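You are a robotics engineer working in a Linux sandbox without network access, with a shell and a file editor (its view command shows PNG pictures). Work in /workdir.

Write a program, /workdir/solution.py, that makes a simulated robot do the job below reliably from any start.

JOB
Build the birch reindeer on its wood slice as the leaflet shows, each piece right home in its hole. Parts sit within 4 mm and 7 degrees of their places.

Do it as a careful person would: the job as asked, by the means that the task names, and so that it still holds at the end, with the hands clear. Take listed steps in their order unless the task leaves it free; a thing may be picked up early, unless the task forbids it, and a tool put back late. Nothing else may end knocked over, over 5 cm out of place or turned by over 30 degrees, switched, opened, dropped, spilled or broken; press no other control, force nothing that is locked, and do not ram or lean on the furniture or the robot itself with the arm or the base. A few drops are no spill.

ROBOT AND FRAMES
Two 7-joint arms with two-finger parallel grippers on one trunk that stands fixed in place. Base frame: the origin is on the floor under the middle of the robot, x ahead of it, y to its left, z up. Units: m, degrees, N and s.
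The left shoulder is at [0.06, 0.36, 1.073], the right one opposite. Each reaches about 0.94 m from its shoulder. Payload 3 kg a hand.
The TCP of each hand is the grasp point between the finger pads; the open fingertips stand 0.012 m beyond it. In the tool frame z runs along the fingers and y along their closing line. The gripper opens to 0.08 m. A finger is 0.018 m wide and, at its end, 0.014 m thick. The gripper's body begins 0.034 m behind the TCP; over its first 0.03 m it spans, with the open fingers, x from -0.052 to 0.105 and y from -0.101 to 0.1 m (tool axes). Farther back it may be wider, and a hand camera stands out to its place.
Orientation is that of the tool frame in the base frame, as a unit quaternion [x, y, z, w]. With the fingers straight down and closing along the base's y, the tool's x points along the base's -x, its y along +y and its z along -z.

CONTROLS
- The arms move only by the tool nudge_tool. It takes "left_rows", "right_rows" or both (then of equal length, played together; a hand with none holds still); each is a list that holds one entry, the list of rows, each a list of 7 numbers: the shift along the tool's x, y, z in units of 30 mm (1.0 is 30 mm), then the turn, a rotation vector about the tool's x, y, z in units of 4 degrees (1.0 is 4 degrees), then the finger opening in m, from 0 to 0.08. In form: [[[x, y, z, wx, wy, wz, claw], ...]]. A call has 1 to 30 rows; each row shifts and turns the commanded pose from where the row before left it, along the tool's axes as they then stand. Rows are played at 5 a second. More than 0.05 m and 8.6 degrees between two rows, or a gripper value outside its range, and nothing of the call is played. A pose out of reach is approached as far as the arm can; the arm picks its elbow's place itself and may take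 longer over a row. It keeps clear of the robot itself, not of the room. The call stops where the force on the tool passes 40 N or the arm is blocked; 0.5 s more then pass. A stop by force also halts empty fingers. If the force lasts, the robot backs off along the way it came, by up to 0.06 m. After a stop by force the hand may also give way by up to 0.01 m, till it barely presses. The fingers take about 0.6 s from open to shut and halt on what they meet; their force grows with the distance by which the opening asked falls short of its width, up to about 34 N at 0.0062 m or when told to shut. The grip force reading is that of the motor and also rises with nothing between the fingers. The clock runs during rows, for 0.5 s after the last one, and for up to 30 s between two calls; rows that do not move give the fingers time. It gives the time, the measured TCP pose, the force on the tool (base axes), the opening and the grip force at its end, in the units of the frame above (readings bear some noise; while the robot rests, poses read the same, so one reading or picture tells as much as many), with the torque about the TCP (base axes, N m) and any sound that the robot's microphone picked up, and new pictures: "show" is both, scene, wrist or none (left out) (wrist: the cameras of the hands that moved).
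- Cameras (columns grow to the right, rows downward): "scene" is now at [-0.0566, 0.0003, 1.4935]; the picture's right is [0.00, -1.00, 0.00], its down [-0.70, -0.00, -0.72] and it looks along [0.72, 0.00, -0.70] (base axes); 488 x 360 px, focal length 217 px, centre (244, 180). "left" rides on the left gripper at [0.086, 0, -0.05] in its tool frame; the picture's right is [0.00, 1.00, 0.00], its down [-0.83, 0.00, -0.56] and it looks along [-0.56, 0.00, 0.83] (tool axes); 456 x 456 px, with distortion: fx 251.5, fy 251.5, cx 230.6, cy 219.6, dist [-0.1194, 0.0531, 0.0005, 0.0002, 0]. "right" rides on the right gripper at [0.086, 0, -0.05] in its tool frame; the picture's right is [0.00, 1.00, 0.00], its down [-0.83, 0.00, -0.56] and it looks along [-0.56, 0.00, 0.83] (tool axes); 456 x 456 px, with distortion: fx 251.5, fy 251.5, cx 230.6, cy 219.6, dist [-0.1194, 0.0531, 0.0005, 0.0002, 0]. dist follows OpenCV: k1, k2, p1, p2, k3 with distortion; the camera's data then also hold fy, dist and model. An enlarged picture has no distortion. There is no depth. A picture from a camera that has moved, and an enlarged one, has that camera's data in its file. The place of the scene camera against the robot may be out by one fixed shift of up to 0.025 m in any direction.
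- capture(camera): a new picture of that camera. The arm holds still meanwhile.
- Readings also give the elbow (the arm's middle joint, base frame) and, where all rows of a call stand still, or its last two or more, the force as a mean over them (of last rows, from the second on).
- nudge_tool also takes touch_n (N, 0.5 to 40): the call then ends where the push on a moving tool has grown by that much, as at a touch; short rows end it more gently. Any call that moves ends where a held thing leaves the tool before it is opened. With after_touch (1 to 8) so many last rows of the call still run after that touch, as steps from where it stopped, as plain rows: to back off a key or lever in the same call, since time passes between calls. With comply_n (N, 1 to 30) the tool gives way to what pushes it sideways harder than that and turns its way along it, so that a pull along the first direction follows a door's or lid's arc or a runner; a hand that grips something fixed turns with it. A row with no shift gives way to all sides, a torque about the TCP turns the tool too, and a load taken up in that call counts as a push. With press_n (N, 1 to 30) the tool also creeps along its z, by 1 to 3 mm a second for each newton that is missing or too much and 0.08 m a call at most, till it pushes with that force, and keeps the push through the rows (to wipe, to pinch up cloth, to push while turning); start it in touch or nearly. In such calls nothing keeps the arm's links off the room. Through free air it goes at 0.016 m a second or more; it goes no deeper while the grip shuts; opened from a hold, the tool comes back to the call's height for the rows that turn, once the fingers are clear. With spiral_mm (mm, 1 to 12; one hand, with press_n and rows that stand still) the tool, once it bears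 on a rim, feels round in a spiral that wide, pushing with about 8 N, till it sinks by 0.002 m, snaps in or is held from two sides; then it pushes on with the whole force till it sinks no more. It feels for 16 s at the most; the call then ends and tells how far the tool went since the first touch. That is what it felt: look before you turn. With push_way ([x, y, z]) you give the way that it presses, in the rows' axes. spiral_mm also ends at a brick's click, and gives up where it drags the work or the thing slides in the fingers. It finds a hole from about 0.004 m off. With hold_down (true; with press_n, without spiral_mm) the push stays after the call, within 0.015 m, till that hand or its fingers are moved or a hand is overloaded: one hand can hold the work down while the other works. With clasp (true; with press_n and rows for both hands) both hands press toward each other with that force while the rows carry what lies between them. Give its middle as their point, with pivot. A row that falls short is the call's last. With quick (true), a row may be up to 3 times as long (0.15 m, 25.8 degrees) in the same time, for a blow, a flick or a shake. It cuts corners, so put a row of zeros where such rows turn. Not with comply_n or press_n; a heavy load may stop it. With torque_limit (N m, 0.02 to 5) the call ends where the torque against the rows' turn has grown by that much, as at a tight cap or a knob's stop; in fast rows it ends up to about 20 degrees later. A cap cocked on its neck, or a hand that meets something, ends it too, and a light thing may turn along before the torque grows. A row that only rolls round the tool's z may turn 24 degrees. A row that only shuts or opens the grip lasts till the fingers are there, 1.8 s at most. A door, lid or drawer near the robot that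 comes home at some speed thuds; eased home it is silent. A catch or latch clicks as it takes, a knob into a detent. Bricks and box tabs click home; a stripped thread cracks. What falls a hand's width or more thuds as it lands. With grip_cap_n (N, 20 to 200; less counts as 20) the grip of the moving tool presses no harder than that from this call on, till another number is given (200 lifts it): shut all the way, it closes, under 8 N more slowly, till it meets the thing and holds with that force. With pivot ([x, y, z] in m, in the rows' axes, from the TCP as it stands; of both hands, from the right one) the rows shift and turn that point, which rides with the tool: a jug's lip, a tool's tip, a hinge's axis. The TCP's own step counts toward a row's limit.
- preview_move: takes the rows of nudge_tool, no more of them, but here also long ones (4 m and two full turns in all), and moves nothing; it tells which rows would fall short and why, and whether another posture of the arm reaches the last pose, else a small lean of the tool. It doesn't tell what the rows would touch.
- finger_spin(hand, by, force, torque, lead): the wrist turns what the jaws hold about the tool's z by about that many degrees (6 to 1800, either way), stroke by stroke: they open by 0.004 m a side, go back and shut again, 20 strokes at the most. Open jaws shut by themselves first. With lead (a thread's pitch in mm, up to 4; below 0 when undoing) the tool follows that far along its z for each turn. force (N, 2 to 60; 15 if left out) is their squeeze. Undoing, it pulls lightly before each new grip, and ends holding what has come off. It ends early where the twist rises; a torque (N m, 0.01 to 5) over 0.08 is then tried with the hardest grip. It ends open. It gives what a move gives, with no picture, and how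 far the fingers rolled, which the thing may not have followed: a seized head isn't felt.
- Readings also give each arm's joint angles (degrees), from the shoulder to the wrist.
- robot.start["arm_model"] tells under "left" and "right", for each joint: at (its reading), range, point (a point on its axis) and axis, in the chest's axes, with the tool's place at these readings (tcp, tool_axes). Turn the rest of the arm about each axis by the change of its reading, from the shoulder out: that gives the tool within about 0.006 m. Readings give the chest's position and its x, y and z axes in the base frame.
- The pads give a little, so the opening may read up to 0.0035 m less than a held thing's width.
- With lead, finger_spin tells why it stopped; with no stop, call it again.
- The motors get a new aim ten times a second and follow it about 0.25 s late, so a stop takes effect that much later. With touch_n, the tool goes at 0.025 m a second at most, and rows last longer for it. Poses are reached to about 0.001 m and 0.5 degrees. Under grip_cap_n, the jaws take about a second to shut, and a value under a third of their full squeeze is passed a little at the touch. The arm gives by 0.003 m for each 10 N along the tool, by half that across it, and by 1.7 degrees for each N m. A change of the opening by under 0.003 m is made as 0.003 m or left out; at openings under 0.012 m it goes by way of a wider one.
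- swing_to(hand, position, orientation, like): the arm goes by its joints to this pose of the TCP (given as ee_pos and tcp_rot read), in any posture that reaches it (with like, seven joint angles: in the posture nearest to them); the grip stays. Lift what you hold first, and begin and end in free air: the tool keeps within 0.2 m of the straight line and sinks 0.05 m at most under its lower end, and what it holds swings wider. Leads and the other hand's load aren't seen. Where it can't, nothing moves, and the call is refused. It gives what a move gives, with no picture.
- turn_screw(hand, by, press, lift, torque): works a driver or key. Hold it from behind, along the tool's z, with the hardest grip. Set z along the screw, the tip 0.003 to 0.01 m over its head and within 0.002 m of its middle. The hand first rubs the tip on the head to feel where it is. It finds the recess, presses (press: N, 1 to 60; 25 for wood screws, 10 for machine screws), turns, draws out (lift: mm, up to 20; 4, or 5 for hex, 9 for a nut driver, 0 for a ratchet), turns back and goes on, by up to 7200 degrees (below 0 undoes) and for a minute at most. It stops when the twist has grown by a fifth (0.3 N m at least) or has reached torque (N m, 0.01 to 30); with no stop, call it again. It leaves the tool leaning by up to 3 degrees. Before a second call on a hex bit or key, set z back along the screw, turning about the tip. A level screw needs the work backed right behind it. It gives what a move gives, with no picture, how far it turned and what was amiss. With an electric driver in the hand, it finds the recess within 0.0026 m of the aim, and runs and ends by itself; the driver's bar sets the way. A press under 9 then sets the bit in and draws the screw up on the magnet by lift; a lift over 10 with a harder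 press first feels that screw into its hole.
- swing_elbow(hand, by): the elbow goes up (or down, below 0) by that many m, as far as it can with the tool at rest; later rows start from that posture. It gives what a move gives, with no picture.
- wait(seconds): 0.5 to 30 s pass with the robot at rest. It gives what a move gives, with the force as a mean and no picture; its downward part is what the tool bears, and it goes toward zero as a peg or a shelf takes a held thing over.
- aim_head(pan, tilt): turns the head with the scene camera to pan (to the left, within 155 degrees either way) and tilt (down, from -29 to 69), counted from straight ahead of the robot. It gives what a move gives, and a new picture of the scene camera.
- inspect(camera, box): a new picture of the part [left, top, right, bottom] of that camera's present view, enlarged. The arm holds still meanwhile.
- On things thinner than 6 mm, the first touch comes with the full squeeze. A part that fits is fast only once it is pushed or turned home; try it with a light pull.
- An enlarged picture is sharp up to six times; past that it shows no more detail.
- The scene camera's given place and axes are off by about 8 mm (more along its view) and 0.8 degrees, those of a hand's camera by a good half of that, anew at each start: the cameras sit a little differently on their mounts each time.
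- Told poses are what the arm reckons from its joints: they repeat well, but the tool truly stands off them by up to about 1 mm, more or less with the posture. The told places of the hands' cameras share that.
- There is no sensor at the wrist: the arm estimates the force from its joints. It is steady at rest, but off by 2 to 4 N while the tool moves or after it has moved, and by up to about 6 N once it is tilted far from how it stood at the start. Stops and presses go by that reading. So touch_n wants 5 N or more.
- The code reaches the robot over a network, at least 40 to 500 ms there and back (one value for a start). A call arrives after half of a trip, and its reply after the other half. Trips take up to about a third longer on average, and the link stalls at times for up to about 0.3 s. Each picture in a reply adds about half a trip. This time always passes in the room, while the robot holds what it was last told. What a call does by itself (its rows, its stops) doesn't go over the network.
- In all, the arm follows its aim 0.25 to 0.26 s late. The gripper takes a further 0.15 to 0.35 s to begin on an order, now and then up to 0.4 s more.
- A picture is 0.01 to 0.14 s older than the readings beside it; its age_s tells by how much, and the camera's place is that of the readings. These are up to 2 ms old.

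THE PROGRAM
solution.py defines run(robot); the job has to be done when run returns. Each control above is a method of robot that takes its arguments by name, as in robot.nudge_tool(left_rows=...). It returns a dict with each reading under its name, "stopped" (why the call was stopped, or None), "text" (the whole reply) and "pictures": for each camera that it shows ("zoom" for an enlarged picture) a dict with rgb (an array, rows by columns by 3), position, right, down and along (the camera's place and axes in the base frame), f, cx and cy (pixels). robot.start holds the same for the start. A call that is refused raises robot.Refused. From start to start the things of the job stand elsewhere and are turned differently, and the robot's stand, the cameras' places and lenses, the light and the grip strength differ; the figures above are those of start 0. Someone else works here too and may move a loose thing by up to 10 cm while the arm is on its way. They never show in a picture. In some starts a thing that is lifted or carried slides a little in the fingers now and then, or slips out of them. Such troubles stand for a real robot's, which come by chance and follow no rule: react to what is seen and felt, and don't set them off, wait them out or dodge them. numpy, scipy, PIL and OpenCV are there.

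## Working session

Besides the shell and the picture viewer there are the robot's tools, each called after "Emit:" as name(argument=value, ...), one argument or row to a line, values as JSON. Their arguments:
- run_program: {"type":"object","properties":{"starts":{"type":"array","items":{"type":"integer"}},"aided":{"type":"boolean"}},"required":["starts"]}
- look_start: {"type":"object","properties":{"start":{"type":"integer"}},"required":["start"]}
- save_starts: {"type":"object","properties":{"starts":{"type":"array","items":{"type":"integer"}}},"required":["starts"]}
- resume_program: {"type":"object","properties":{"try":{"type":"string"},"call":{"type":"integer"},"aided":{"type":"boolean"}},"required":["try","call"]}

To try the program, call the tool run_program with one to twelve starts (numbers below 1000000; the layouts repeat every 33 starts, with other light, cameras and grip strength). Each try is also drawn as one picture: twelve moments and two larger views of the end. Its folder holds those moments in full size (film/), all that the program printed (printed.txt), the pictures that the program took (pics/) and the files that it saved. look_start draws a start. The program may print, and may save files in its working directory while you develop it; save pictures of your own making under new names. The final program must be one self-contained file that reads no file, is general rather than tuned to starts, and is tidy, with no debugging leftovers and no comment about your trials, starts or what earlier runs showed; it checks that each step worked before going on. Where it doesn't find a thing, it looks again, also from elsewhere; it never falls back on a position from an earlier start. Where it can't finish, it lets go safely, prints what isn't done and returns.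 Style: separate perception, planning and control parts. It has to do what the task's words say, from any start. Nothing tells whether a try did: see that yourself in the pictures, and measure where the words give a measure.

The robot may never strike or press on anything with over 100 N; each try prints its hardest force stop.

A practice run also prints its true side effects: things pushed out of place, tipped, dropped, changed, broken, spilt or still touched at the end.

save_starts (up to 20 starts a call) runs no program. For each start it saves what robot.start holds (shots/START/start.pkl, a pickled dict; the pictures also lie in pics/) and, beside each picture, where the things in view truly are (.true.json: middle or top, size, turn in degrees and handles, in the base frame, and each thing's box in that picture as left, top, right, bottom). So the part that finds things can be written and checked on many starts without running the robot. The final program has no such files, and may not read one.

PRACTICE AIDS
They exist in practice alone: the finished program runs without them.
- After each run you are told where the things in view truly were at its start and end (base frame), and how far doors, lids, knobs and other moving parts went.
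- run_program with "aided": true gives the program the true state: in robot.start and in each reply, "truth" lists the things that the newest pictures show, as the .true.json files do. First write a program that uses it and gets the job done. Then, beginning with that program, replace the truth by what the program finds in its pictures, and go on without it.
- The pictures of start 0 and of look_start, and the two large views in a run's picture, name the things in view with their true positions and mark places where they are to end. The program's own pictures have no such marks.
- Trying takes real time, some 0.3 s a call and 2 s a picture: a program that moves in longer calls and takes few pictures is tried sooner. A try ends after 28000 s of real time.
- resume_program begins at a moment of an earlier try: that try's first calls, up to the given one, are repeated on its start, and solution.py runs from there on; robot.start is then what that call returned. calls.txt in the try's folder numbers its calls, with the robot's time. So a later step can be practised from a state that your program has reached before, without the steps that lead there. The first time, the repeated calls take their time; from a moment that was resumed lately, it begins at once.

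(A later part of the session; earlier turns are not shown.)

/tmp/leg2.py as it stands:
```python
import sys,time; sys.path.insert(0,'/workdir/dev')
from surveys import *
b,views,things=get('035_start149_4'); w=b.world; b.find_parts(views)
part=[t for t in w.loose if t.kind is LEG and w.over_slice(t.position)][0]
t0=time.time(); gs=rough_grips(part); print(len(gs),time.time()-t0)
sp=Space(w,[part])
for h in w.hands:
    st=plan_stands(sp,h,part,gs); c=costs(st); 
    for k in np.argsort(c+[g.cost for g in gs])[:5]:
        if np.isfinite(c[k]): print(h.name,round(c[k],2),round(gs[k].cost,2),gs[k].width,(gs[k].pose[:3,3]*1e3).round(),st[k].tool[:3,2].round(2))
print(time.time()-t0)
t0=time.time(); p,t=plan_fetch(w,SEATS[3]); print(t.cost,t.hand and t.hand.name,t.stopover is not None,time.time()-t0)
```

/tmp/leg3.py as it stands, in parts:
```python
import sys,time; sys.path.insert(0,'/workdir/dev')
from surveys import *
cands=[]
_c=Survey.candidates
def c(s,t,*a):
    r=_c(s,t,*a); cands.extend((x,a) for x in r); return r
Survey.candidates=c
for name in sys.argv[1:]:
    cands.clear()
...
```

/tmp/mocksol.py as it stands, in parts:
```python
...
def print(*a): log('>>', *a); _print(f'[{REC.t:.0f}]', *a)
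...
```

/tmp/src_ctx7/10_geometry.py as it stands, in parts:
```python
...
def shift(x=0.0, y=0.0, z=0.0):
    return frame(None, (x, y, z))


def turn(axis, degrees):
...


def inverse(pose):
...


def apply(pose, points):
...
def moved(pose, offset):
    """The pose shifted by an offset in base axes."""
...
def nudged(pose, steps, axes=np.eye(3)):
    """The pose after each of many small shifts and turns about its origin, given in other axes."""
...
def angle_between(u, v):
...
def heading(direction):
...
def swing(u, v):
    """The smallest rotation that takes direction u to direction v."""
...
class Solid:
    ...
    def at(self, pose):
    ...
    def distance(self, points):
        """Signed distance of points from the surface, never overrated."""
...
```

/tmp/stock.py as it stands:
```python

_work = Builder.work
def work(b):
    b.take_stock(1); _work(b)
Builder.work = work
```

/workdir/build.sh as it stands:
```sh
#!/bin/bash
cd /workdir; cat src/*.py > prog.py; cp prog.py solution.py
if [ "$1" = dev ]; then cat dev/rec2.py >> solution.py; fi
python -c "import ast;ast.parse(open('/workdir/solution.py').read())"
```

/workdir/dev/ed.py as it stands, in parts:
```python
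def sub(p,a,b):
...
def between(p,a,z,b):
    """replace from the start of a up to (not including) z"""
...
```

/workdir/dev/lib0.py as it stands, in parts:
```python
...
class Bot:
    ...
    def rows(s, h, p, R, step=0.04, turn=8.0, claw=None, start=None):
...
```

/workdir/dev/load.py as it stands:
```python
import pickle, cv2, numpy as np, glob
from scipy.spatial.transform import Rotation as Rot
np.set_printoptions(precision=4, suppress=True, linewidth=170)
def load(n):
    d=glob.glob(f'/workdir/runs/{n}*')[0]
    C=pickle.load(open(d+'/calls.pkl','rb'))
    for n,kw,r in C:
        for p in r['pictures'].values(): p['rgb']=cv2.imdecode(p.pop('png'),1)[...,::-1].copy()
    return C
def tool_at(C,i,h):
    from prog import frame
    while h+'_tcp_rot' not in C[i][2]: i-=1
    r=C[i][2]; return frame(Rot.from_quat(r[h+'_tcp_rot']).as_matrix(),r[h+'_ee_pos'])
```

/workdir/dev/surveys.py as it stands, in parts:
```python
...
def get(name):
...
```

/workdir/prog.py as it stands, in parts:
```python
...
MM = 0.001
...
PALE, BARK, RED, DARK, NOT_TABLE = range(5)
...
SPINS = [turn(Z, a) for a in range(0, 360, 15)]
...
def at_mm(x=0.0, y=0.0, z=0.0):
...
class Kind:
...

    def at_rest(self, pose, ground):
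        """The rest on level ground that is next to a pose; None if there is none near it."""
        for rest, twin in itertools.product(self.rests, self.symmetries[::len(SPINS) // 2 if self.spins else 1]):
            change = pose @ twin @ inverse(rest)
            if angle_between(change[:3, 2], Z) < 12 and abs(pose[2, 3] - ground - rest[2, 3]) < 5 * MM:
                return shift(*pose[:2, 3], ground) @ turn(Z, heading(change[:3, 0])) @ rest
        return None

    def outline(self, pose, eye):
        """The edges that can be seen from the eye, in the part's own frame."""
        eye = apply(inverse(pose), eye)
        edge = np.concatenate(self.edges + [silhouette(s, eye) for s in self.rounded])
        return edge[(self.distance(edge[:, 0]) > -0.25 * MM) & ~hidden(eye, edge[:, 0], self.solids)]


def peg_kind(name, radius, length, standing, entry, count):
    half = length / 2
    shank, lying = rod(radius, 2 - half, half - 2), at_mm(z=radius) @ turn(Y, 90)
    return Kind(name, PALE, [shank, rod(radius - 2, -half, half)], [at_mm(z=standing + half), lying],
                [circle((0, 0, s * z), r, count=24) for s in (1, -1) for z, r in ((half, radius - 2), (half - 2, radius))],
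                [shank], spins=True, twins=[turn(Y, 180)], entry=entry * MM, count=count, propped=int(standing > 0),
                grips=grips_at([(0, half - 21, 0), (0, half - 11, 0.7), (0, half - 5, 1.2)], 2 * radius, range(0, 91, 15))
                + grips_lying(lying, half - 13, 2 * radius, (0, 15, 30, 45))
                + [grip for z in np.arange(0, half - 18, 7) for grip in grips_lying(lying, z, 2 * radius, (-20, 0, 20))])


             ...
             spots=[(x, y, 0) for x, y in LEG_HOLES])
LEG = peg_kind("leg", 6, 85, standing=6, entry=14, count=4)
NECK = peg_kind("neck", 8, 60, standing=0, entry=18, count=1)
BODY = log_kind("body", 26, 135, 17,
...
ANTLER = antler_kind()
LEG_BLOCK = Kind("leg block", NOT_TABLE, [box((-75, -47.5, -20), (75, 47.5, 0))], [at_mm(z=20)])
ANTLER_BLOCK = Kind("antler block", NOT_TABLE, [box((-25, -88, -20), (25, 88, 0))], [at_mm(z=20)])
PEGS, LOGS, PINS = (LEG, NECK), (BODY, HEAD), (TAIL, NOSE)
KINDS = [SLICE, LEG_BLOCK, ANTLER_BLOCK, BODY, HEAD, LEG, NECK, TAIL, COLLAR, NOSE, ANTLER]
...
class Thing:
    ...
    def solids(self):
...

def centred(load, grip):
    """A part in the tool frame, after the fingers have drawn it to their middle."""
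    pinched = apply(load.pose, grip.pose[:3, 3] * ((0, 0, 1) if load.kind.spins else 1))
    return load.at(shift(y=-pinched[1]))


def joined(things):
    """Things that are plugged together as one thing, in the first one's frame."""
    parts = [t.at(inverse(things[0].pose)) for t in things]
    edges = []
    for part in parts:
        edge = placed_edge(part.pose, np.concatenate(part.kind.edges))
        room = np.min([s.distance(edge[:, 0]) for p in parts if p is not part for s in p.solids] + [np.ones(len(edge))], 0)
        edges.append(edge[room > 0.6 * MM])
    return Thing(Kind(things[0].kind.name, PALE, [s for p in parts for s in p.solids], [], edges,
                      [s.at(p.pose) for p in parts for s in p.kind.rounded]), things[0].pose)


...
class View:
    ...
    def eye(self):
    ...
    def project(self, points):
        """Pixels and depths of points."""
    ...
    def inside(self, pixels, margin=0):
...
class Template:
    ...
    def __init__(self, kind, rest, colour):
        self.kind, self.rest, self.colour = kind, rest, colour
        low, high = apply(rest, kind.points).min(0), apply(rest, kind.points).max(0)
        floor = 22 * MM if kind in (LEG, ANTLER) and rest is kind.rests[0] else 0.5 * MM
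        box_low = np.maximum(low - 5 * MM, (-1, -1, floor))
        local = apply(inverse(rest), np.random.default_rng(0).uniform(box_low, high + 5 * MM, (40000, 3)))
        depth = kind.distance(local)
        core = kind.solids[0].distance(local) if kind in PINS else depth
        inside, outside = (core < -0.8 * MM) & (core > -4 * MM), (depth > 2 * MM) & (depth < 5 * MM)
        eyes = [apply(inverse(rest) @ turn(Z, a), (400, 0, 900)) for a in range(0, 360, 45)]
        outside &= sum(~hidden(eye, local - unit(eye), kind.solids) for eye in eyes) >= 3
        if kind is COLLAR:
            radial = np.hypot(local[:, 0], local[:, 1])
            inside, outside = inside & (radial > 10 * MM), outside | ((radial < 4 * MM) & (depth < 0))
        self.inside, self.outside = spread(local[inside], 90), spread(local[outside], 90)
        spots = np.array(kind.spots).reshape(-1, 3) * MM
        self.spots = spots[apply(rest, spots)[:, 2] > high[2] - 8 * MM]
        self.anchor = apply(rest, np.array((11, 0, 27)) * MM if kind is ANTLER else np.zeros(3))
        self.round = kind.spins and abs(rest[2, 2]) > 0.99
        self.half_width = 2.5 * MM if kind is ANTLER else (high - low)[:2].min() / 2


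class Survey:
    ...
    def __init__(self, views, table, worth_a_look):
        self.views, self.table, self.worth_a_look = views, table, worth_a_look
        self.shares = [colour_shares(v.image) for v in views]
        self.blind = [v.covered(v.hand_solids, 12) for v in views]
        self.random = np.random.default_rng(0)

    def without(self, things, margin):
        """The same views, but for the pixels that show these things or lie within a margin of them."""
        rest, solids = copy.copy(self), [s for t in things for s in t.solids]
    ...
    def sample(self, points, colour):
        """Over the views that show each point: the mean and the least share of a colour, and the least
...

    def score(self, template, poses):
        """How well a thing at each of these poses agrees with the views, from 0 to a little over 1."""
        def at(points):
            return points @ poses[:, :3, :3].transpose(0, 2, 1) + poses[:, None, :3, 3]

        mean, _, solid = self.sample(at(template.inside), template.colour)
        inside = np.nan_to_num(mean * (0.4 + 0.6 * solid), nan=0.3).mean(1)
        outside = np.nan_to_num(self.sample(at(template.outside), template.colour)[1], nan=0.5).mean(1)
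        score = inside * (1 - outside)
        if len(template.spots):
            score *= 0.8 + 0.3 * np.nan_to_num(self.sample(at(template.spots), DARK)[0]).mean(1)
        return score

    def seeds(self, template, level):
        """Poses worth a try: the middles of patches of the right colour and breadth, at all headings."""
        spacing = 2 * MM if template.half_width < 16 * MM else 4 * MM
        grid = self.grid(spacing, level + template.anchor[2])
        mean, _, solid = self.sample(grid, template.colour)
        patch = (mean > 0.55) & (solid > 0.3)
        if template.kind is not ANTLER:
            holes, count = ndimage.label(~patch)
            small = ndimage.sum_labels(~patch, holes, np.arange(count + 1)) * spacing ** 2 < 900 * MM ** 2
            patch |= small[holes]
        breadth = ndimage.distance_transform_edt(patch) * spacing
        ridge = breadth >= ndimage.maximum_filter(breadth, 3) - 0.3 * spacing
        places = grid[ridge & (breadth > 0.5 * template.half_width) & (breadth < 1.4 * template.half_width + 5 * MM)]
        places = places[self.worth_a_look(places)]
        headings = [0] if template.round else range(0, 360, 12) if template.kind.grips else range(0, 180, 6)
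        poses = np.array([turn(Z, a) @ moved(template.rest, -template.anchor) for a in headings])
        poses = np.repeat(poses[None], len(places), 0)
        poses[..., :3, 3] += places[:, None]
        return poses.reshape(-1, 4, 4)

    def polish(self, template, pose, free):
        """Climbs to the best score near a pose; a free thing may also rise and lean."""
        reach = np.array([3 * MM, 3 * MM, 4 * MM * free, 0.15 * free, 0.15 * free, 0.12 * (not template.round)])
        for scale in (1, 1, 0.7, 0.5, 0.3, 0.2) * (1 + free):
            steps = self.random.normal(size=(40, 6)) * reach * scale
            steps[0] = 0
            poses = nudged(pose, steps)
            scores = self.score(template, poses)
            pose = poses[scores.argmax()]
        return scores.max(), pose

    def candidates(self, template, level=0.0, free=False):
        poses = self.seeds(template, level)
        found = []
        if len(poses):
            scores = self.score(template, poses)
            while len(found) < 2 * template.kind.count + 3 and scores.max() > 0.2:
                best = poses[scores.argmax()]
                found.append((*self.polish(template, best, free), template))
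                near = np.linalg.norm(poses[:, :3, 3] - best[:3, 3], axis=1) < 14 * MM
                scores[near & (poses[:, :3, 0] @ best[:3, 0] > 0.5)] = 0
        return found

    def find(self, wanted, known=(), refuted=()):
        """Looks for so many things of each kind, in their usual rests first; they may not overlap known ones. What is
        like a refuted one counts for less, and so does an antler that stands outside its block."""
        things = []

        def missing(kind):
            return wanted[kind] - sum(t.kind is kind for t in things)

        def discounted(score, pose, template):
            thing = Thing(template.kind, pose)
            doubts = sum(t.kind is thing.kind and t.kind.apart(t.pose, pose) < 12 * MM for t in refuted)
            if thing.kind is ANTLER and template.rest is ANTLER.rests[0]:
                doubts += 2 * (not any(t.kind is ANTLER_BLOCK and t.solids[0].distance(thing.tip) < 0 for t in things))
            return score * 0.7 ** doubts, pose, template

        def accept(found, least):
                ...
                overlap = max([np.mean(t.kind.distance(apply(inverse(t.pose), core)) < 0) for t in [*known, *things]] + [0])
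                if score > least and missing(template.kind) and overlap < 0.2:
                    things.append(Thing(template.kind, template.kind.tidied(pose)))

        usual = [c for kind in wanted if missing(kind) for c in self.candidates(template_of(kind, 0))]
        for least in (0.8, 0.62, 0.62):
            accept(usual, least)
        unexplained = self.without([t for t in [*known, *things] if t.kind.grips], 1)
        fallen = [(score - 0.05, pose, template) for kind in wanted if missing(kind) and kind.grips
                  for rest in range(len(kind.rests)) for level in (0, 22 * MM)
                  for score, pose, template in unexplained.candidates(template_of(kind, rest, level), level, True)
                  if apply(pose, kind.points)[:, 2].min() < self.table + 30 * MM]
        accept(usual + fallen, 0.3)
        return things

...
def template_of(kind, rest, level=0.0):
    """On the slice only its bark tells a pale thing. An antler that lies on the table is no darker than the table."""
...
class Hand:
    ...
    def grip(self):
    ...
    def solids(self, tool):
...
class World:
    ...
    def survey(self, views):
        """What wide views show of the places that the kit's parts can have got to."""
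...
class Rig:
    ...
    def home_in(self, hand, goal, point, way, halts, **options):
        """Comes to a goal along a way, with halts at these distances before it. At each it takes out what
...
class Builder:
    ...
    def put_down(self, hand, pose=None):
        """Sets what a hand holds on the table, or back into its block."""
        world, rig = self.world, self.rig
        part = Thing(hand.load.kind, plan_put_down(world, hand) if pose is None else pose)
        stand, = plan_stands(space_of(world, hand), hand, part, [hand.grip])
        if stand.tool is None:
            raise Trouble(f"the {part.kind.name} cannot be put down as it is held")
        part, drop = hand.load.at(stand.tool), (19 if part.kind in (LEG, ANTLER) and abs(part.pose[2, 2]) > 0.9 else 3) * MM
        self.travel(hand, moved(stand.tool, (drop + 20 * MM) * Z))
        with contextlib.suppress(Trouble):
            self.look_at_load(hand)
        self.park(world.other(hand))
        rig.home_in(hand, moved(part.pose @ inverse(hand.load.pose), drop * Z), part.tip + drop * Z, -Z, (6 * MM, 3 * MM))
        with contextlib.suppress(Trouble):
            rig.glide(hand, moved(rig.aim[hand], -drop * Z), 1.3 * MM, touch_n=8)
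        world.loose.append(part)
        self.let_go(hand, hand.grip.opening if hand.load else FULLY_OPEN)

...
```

```bash
cd /workdir && export OMP_NUM_THREADS=1 && cp -r src /tmp/src_c10a && cat > /tmp/ed1.py <<'EOF'
import sys; sys.path.insert(0,'/workdir/dev')
from ed import *
sub('mod','''def peg_kind(name, radius, length, standing, entry, count):
    half = length / 2
''','''def peg_kind(name, radius, length, rests, entry, count):
    half = length / 2
''')
sub('mod','[at_mm(z=standing + half), lying],','[*rests, at_mm(z=half), lying],')
sub('mod','propped=int(standing > 0),','propped=2 * len(rests),')
sub('mod','standing=6, entry=14','rests=[at_mm(z=48.5)], entry=14')
sub('mod','standing=0, entry=18','rests=[], entry=18')
sub('mod','PEGS, LOGS, PINS =','BLOCKS = {LEG: LEG_BLOCK, ANTLER: ANTLER_BLOCK}\nPEGS, LOGS, PINS =')
between('mod','    def at_rest(self, pose, ground):','    def outline(','''    def at_rest(self, pose, ground):
        """The rest on level ground that is next to a pose; None if there is none near it."""
        rests = sorted(self.rests, key=lambda rest: abs(pose[2, 3] - ground - rest[2, 3]))
        for rest, twin in itertools.product(rests, self.symmetries[::len(SPINS) // 2 if self.spins else 1]):
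            change = pose @ twin @ inverse(rest)
            if angle_between(change[:3, 2], Z) < 12 and abs(pose[2, 3] - ground - rest[2, 3]) < 5 * MM:
                return shift(*pose[:2, 3], ground) @ turn(Z, heading(change[:3, 0])) @ rest
        return None

''')
between('mod','def centred(load, grip):','def joined(things):','''def centred(load, grip):
    """A part in the tool frame, after the fingers have drawn it to their middle and turned a peg along their pads."""
    pinched, axis = apply(load.pose, grip.pose[:3, 3] * ((0, 0, 1) if load.kind.spins else 1)), load.pose[:3, 2]
    turning = swing(axis, axis * (1, 0, 1)) if load.kind in PEGS else np.eye(4)
    return load.at(shift(*pinched * (1, 0, 1)) @ turning @ shift(*-pinched))


''')
sub('per','floor = 22 * MM if kind in (LEG, ANTLER) and','floor = 22 * MM if kind in BLOCKS and')
sub('per','''        self.random = np.random.default_rng(0)

''','''        self.random = np.random.default_rng(0)
        self.bases = []         # the slice and the blocks, once they are found

''')
sub('per','''    def score(self, template, poses):''','''    def level(self, points):
        """How far above the table the ground is under these points."""
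        feet = points * (1, 1, 0) + (self.table + 10 * MM) * Z
        return np.max([np.zeros(len(points))] + [(t.solids[0].distance(feet) < 0) * t.kind.rests[0][2, 3] for t in self.bases], 0)

    def score(self, template, poses):''')
sub('per','places = places[self.worth_a_look(places)]','places = places[self.worth_a_look(places) & ((self.level(places) > 0) == (level > 0))]')
between('per','    def polish(self, template, pose, free):','            scores = self.score(template, poses)\n            pose = poses[scores.argmax()]','''    def polish(self, template, pose, free):
        """Climbs to the best score near a pose; a free thing may also lean, with its lowest point on the ground."""
        reach, points = np.array([3 * MM, 3 * MM, 0, 0.15 * free, 0.15 * free, 0.12 * (not template.round)]), template.kind.points
        for scale in (1, 1, 0.7, 0.5, 0.3, 0.2) * (1 + free):
            steps = self.random.normal(size=(40, 6)) * reach * scale
            steps[0] = 0
            poses = nudged(pose, steps)
            if free:
                middles = poses[:, :3, :3] @ points.mean(0) + poses[:, :3, 3]
                poses[:, 2, 3] = self.table + self.level(middles) - (poses[:, 2, :3] @ points.T).min(1)
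''')
sub('per','''counts for less, and so does an antler that stands outside its block."""''','''counts for less, and so does what would stand in a block that is not there."""''')
sub('per','''            if thing.kind is ANTLER and template.rest is ANTLER.rests[0]:
                doubts += 2 * (not any(t.kind is ANTLER_BLOCK and t.solids[0].distance(thing.tip) < 0 for t in things))''','''            if thing.kind in BLOCKS and template.rest is thing.kind.rests[0]:
                doubts += 2 * (not any(t.kind is BLOCKS[thing.kind] and t.solids[0].distance(thing.tip) < 0 for t in things))''')
sub('per','''        fallen = [(score - 0.05, pose, template) for kind in wanted if missing(kind) and kind.grips
                  for rest in range(len(kind.rests)) for level in (0, 22 * MM)
                  for score, pose, template in unexplained.candidates(template_of(kind, rest, level), level, True)
                  if apply(pose, kind.points)[:, 2].min() < self.table + 30 * MM]
''','''        unexplained.bases = [t for t in [*known, *things] if not t.kind.grips]
        fallen = [(score - 0.05, pose, template) for kind in wanted if missing(kind) and kind.grips
                  for rest in range(kind in BLOCKS, len(kind.rests)) for level in (0, 22 * MM)
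                  for score, pose, template in unexplained.candidates(template_of(kind, rest, level), level, True)]
''')
sub('job','''        rig.home_in(hand, moved(part.pose @ inverse(hand.load.pose), drop * Z), part.tip + drop * Z, -Z, (6 * MM, 3 * MM))
        with contextlib.suppress(Trouble):
''','''        over = moved(part.pose @ inverse(hand.load.pose), drop * Z)
        with contextlib.suppress(Trouble):
            rig.home_in(hand, over, part.tip + drop * Z, -Z, (6 * MM, 3 * MM), touch_n=10)
''')
sub('job','19 if part.kind in (LEG, ANTLER) and','19 if part.kind in BLOCKS and')
EOF
python /tmp/ed1.py && ./build.sh dev && sed -n '/^def swing/,/^def /p' src/10_geometry.py && sed -i 's/w.on_slice(t)/w.over_slice(t.position)/' /tmp/leg2.py && python /tmp/leg3.py 038_1 038_2 | cut -c1-100 | awk '/^038/{n=0} n++<6'; (python dev/tsv.py 020 025 028 > /tmp/a.txt 2>&1 & python dev/tsv.py 030 031 035 038 > /tmp/b.txt 2>&1; wait); cat /tmp/a.txt /tmp/b.txt | grep -v "LOST \[\] NEW \[\] MISSING \[\]" | cut -c1-170; cat /tmp/a.txt /tmp/b.txt | wc -l
```

```text
def swing(u, v):
    """The smallest rotation that takes direction u to direction v."""
    axis = np.cross(u, v)
    return turn(axis, angle_between(u, v)) if np.linalg.norm(axis) > 1e-9 else np.eye(4)


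@dataclass
class Solid:
    """A box, optionally cut round: about one axis (a cylinder) or about its origin (a ball)."""
    low: np.ndarray
    high: np.ndarray
    pose: np.ndarray = field(default_factory=lambda: np.eye(4))
    round_axes: np.ndarray = None
    radius: float = 0.0

    def at(self, pose):
        return Solid(self.low, self.high, pose @ self.pose, self.round_axes, self.radius)

    def grown(self, margin):
        return Solid(self.low - margin, self.high + margin, self.pose, self.round_axes, self.radius + margin)

    def local(self, points):
        return (points - self.pose[:3, 3]) @ self.pose[:3, :3]

    def distance(self, points):
        """Signed distance of points from the surface, never overrated."""
        p = self.local(points)
        out = np.maximum(self.low - p, p - self.high)
        if self.round_axes is not None:
            radial = np.linalg.norm(p * self.round_axes, axis=-1, keepdims=True) - self.radius
            flat = np.where(self.round_axes > 0, out, -1.0).max(-1, keepdims=True)
            along = np.where(self.round_axes > 0, -1.0, out).max(-1, keepdims=True)
            out = np.concatenate([np.maximum(radial, flat), along], -1)
        return np.linalg.norm(np.maximum(out, 0), axis=-1) + np.minimum(out.max(-1), 0)

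    def span(self, origin, directions):
        """How far along rays from one origin they enter and leave; enter > leave for a miss."""
        o, d = self.local(origin), directions @ self.pose[:3, :3]
        d = np.where(np.abs(d) < 1e-9, 1e-9, d)
        a, b = (self.low - o) / d, (self.high - o) / d
        enter, leave = np.minimum(a, b).max(-1), np.maximum(a, b).min(-1)
        if self.round_axes is not None:
            o, d = o * self.round_axes, d * self.round_axes
            square = (d * d).sum(-1)
            middle = -(d @ o) / square
            half = middle ** 2 - (o @ o - self.radius ** 2) / square
            root = np.sqrt(np.maximum(half, 0))
            enter = np.where(half > 0, np.maximum(enter, middle - root), np.inf)
            leave = np.minimum(leave, middle + root)
        return enter, leave

    def surface(self, spacing):
        """Points spread over the surface."""
        counts = np.ceil((self.high - self.low) / spacing).astype(int) + 1
        ticks = [np.linspace(a, b, n) for a, b, n in zip(self.low, self.high, counts)]
        p = np.stack(np.meshgrid(*ticks, indexing="ij"), -1).reshape(-1, 3)
        p = p[(np.isclose(p, self.low) | np.isclose(p, self.high)).any(1)]
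        if self.round_axes is not None:
            radial = np.linalg.norm(p * self.round_axes, axis=1, keepdims=True)
            p = p * np.where(self.round_axes > 0, np.minimum(1, self.radius / (radial + 1e-9)), 1)
        return apply(self.pose, p)


def box(low, high):
038_1 []
  0.72 [768. 313. 788.] [0. 0. 1.] () 0 6
  0.50 [ 687. -314.  788.] [0. 0. 1.] () 0 6
  0.48 [789. 110. 788.] [0. 0. 1.] () 0 6
  0.45 [615.  64. 788.] [0. 0. 1.] () 0 6
  0.44 [630.  33. 788.] [0. 0. 1.] () 0 6
038_2 []
  0.71 [768. 312. 788.] [0. 0. 1.] () 0 6
  0.50 [ 687. -314.  788.] [0. 0. 1.] () 0 6
  0.48 [789. 112. 788.] [0. 0. 1.] () 0 6
  0.46 [728.  99. 788.] [0. 0. 1.] () 0 6
  0.46 [614.  64. 788.] [0. 0. 1.] () 0 6
031_start107_0 10 7s LOST ['antler[783 422 760]'] NEW ['antler[ 715 -315  760]'] MISSING []
031_start115_1 10 6s LOST [] NEW ['antler block[745 -56 760]'] MISSING []
031_start115_3 10 6s LOST ['antler[894 536 760]'] NEW ['antler[ 714 -155  747]!'] MISSING []
035_start149_1 10 5s LOST ['leg[756 106 826]!'] NEW ['leg[791  70 770]!'] MISSING []
035_start149_2 10 5s LOST ['leg[754 109 821]!'] NEW ['leg[793  70 770]!'] MISSING []
035_start149_4 10 5s LOST ['leg[ 596 -181  809]!'] NEW ['leg[793  70 770]!'] MISSING []
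038_1 10 4s LOST ['leg[ 893 -120  763]!'] NEW [] MISSING ['leg']
038_2 10 4s LOST ['leg[ 895 -117  757]!'] NEW [] MISSING ['leg']
50
```

```bash
cd /workdir && export OMP_NUM_THREADS=1 && cat > /tmp/v.py <<'EOF'
import sys,time; sys.path.insert(0,'/workdir/dev')
from surveys import *
b,views,things=get('038_1'); w=b.world
sv=w.survey(views); un=sv.without([t for t in w.reindeer if t.kind.grips],1)
P=np.array([0.761,0.069,0.807]); rows=[]
for v,sh,m in zip(views,un.shares,un.blind):
    px,_=v.project(P[None]); u,vv=px[0].astype(int)
    if v.inside(px)[0]:
        r=80; pad=lambda a: np.pad(a,((r,r),(r,r),(0,0)))[vv:vv+2*r,u:u+2*r]
        cl=sh[BARK][...,None]*np.array([255,255,255.]); cl[m]=[0,0,160]
        rows.append(np.vstack([pad(v.image),pad(cl)]))
cv2.imwrite('/tmp/w.png',cv2.resize(np.hstack(rows).astype('u1'),None,fx=1.5,fy=1.5)[...,::-1])
t=template_of(LEG,1,22*MM)
print(un.score(t,np.array([shift(0.761,0.069,0.8065)])))
g=np.array([[0.761+dx,0.069+dy,0.8045] for dx in (-.004,0,.004) for dy in (-.004,0,.004)]); print(un.sample(g,BARK).round(2))
EOF
python /tmp/v.py
```

```text
[0.35]
[[0.43 0.55 0.33 0.71 0.53 0.29 0.33 0.28 0.35]
 [0.   0.   0.   0.21 0.   0.   0.   0.   0.  ]
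 [1.   1.   1.   1.   1.   1.   1.   1.   1.  ]]
```

View /tmp/w.png

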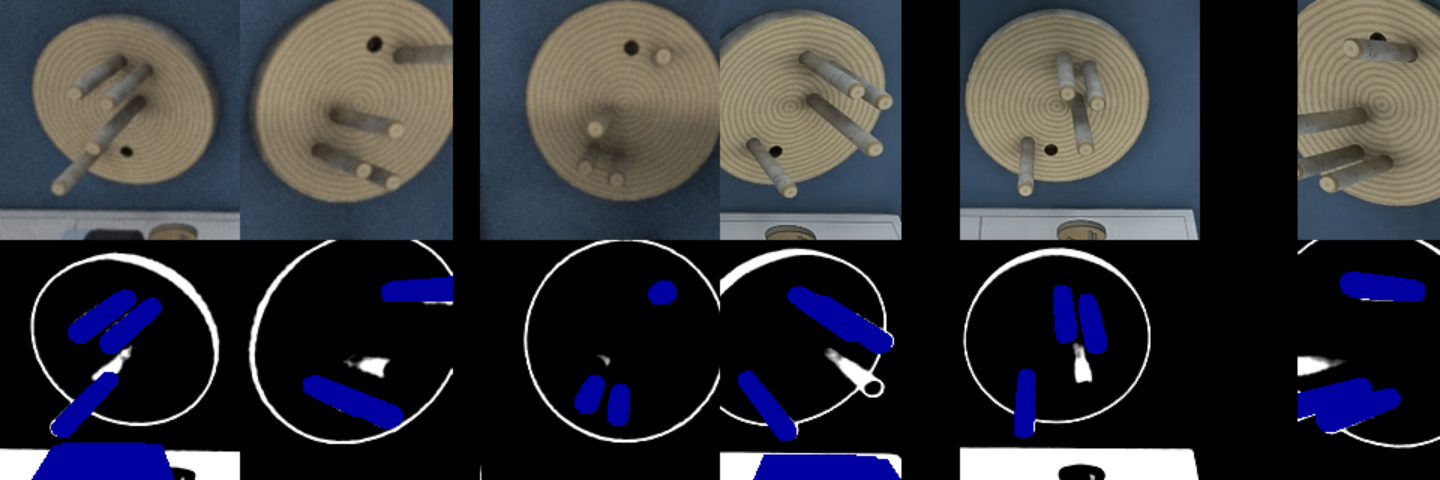

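```bash
cd /workdir && export OMP_NUM_THREADS=1 && cat > /tmp/ed1.py <<'EOF'
import sys; sys.path.insert(0,'/workdir/dev')
from ed import *
sub('per','patch = (mean > 0.55) & (solid > 0.3)','patch = (mean > (0.35 if level else 0.55)) & (solid > 0.3)')
sub('per','accept(usual + fallen, 0.3)','accept(usual + fallen, 0.25)')
between('per','    def polish(self, template, pose, free):','    def candidates(','''    def polish(self, template, pose, free):
        """Climbs to the best score near a pose. A free thing may also lean, at a price, with its lowest point on the ground."""
        reach, points = np.array([3 * MM, 3 * MM, 0, 0.15 * free, 0.15 * free, 0.12 * (not template.round)]), template.kind.points
        for scale in (1, 1, 0.7, 0.5, 0.3, 0.2) * (1 + free):
            steps = self.random.normal(size=(40, 6)) * reach * scale
            steps[0] = 0
            if free:
                steps[1::2, 3:5] = 0
            poses = nudged(pose, steps)
            if free:
                middles = poses[:, :3, :3] @ points.mean(0) + poses[:, :3, 3]
                poses[:, 2, 3] = self.table + self.level(middles) - (poses[:, 2, :3] @ points.T).min(1)
            scores = self.score(template, poses) - 0.15 * np.linalg.norm(poses[:, 2, :3] - template.rest[2, :3], axis=1)
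            pose = poses[scores.argmax()]
        return scores.max(), pose

''')
EOF
python /tmp/ed1.py; sed -n '/^def nudged/,/^def /p' src/10_geometry.py | head -12;  ./build.sh dev; python /tmp/leg3.py 038_1 038_2 | cut -c1-100 | awk '/^038/{n=0} n++<1 || /True/'; (python dev/tsv.py 020 025 028 > /tmp/a.txt 2>&1 & python dev/tsv.py 030 031 035 038 > /tmp/b.txt 2>&1; wait); cat /tmp/a.txt /tmp/b.txt | grep -v "LOST \[\] NEW \[\] MISSING \[\]" | cut -c1-170; cat /tmp/a.txt /tmp/b.txt | wc -l
```

```text
def nudged(pose, steps, axes=np.eye(3)):
    """The pose after each of many small shifts and turns about its origin, given in other axes."""
    poses = np.tile(pose, (len(steps), 1, 1))
    poses[:, :3, :3] = Rotation.from_rotvec(steps[:, 3:] @ axes.T).as_matrix() @ pose[:3, :3]
    poses[:, :3, 3] += steps[:, :3] @ axes.T
    return poses


def difference(a, b):
038_1 [array([760.,  68., 806.])]
  0.39 [760.  68. 806.] [-0.09 -0.02  1.  ] (0.022, True) 1 24
  0.25 [456. 175. 745.] [ 0.02 -1.    0.  ] (0, True) 0 0
038_2 [array([761.,  68., 806.])]
  0.42 [761.  68. 806.] [-0.08  0.02  1.  ] (0.022, True) 1 24
  0.29 [465. 183. 745.] [-0.92 -0.4   0.  ] (0, True) 0 0
031_start107_0 10 7s LOST ['antler[783 422 760]'] NEW ['antler[ 715 -315  760]'] MISSING []
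031_start115_1 10 7s LOST [] NEW ['antler block[745 -56 760]'] MISSING []
031_start115_3 10 8s LOST ['antler[894 536 760]'] NEW ['antler[ 714 -154  742]!'] MISSING []
035_start149_1 10 5s LOST ['leg[756 106 826]!'] NEW ['leg[793  70 770]!'] MISSING []
035_start149_2 10 5s LOST ['leg[754 109 821]!'] NEW ['leg[791  72 770]!'] MISSING []
035_start149_4 10 5s LOST ['leg[ 596 -181  809]!'] NEW ['leg[792  71 770]!'] MISSING []
038_1 10 4s LOST ['leg[ 893 -120  763]!'] NEW ['leg[760  68 806]'] MISSING []
038_2 10 4s LOST ['leg[ 895 -117  757]!'] NEW ['leg[761  68 806]'] MISSING []
50
```

```bash
cd /workdir && export OMP_NUM_THREADS=1 && python dev/state.py 038_start149 12 /tmp/stock.py; sed -n '767,771p' runs/038_start149/calls.txt
```

```text
resume at call 165 take_stock
767 1373.7 s swing_to
768 1376.1 s swing_to
769 1377.6 s nudge_tool
770 1379.3 s nudge_tool
771 1381.0 s swing_to
```

Emit:
resume_program(
  try="038_start149",
  call=769,
)

```text
start 149: the program ran to its end; ended at 2170 s after 489 calls; force stops 1, the hardest at 43 N; side effects: none; picture: runs/039_start149/film.png
truly, at the start (base frame, m): small birch slice middle [0.769, 0.052, 0.752], turned 159.0 degrees; thin birch leg middle [0.627, 0.31, 0.788], turned -88.0 degrees; thin birch leg middle [0.687, 0.313, 0.788], turned -88.0 degrees; thin birch leg middle [0.629, 0.255, 0.788], turned -88.0 degrees; thin birch leg middle [0.689, 0.258, 0.788], turned -88.0 degrees; reindeer body middle [0.589, -0.225, 0.761], turned -83.0 degrees; thick birch neck middle [0.77, 0.314, 0.77], turned 99.0 degrees; red collar ring middle [0.561, 0.26, 0.747], turned 174.0 degrees; reindeer head middle [0.616, 0.048, 0.757], turned -62.0 degrees; brown antler middle [0.749, -0.233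, 0.781], turned 8.0 degrees; brown antler middle [0.742, -0.189, 0.781], turned 8.0 degrees; red nose middle [0.814, -0.169, 0.758], turned -60.0 degrees; white pompom tail middle [0.685, -0.315, 0.76], turned -104.0 degrees; antler block middle [0.721, -0.164, 0.75], turned 8.0 degrees; boxwood pick middle [0.618, 0.41, 0.773], turned -90.0 degrees; leg block middle [0.659, 0.256, 0.75], turned -88.0 degrees
truly, at the end (base frame, m): small birch slice middle [0.769, 0.052, 0.752], turned 159.0 degrees; thin birch leg middle [0.805, 0.027, 0.792], turned 25.0 degrees; thin birch leg middle [0.726, 0.056, 0.792], turned -112.0 degrees; thin birch leg middle [0.733, 0.077, 0.792], turned -107.0 degrees; thin birch leg middle [0.812, 0.048, 0.792], turned 54.0 degrees; reindeer body middle [0.769, 0.052, 0.844], turned -20.0 degrees; thick birch neck middle [0.727, 0.068, 0.878], turned -23.0 degrees; red collar ring middle [0.728, 0.067, 0.873], turned 167.0 degrees; reindeer head middle [0.712, 0.073, 0.91], turned -20.0 degrees; brown antler middle [0.729, 0.094, 0.947], turned 70.0 degrees; brown antler middle [0.712, 0.046, 0.947], turned -110.0 degrees; red nose middle [0.677, 0.086, 0.903], turned 58.0 degrees; white pompom tail middle [0.82, 0.034, 0.868], turned 145.0 degrees; boxwood pick middle [0.618, 0.41, 0.773], turned -90.0 degrees; brass candle cup middle [0.597, 0.485, 0.756], turned -90.0 degrees; brass candle cup middle [0.597, 0.555, 0.756], turned -90.0 degrees
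[1595] The leg is in.
[1653] The body is in.
[1710] The neck is in.
[1782] The tail is in.
[1851] The collar is in.
[1909] The head is in.
[1979] The antler is in.
[2053] The antler is in.
[2128] The nose is in.
[2170] The reindeer is built, and every piece was seen in its place.
real 666s cpu 90s calls 490 pics 92
```

```bash
cd /workdir && ./build.sh dev
```

```text
(no output)
```

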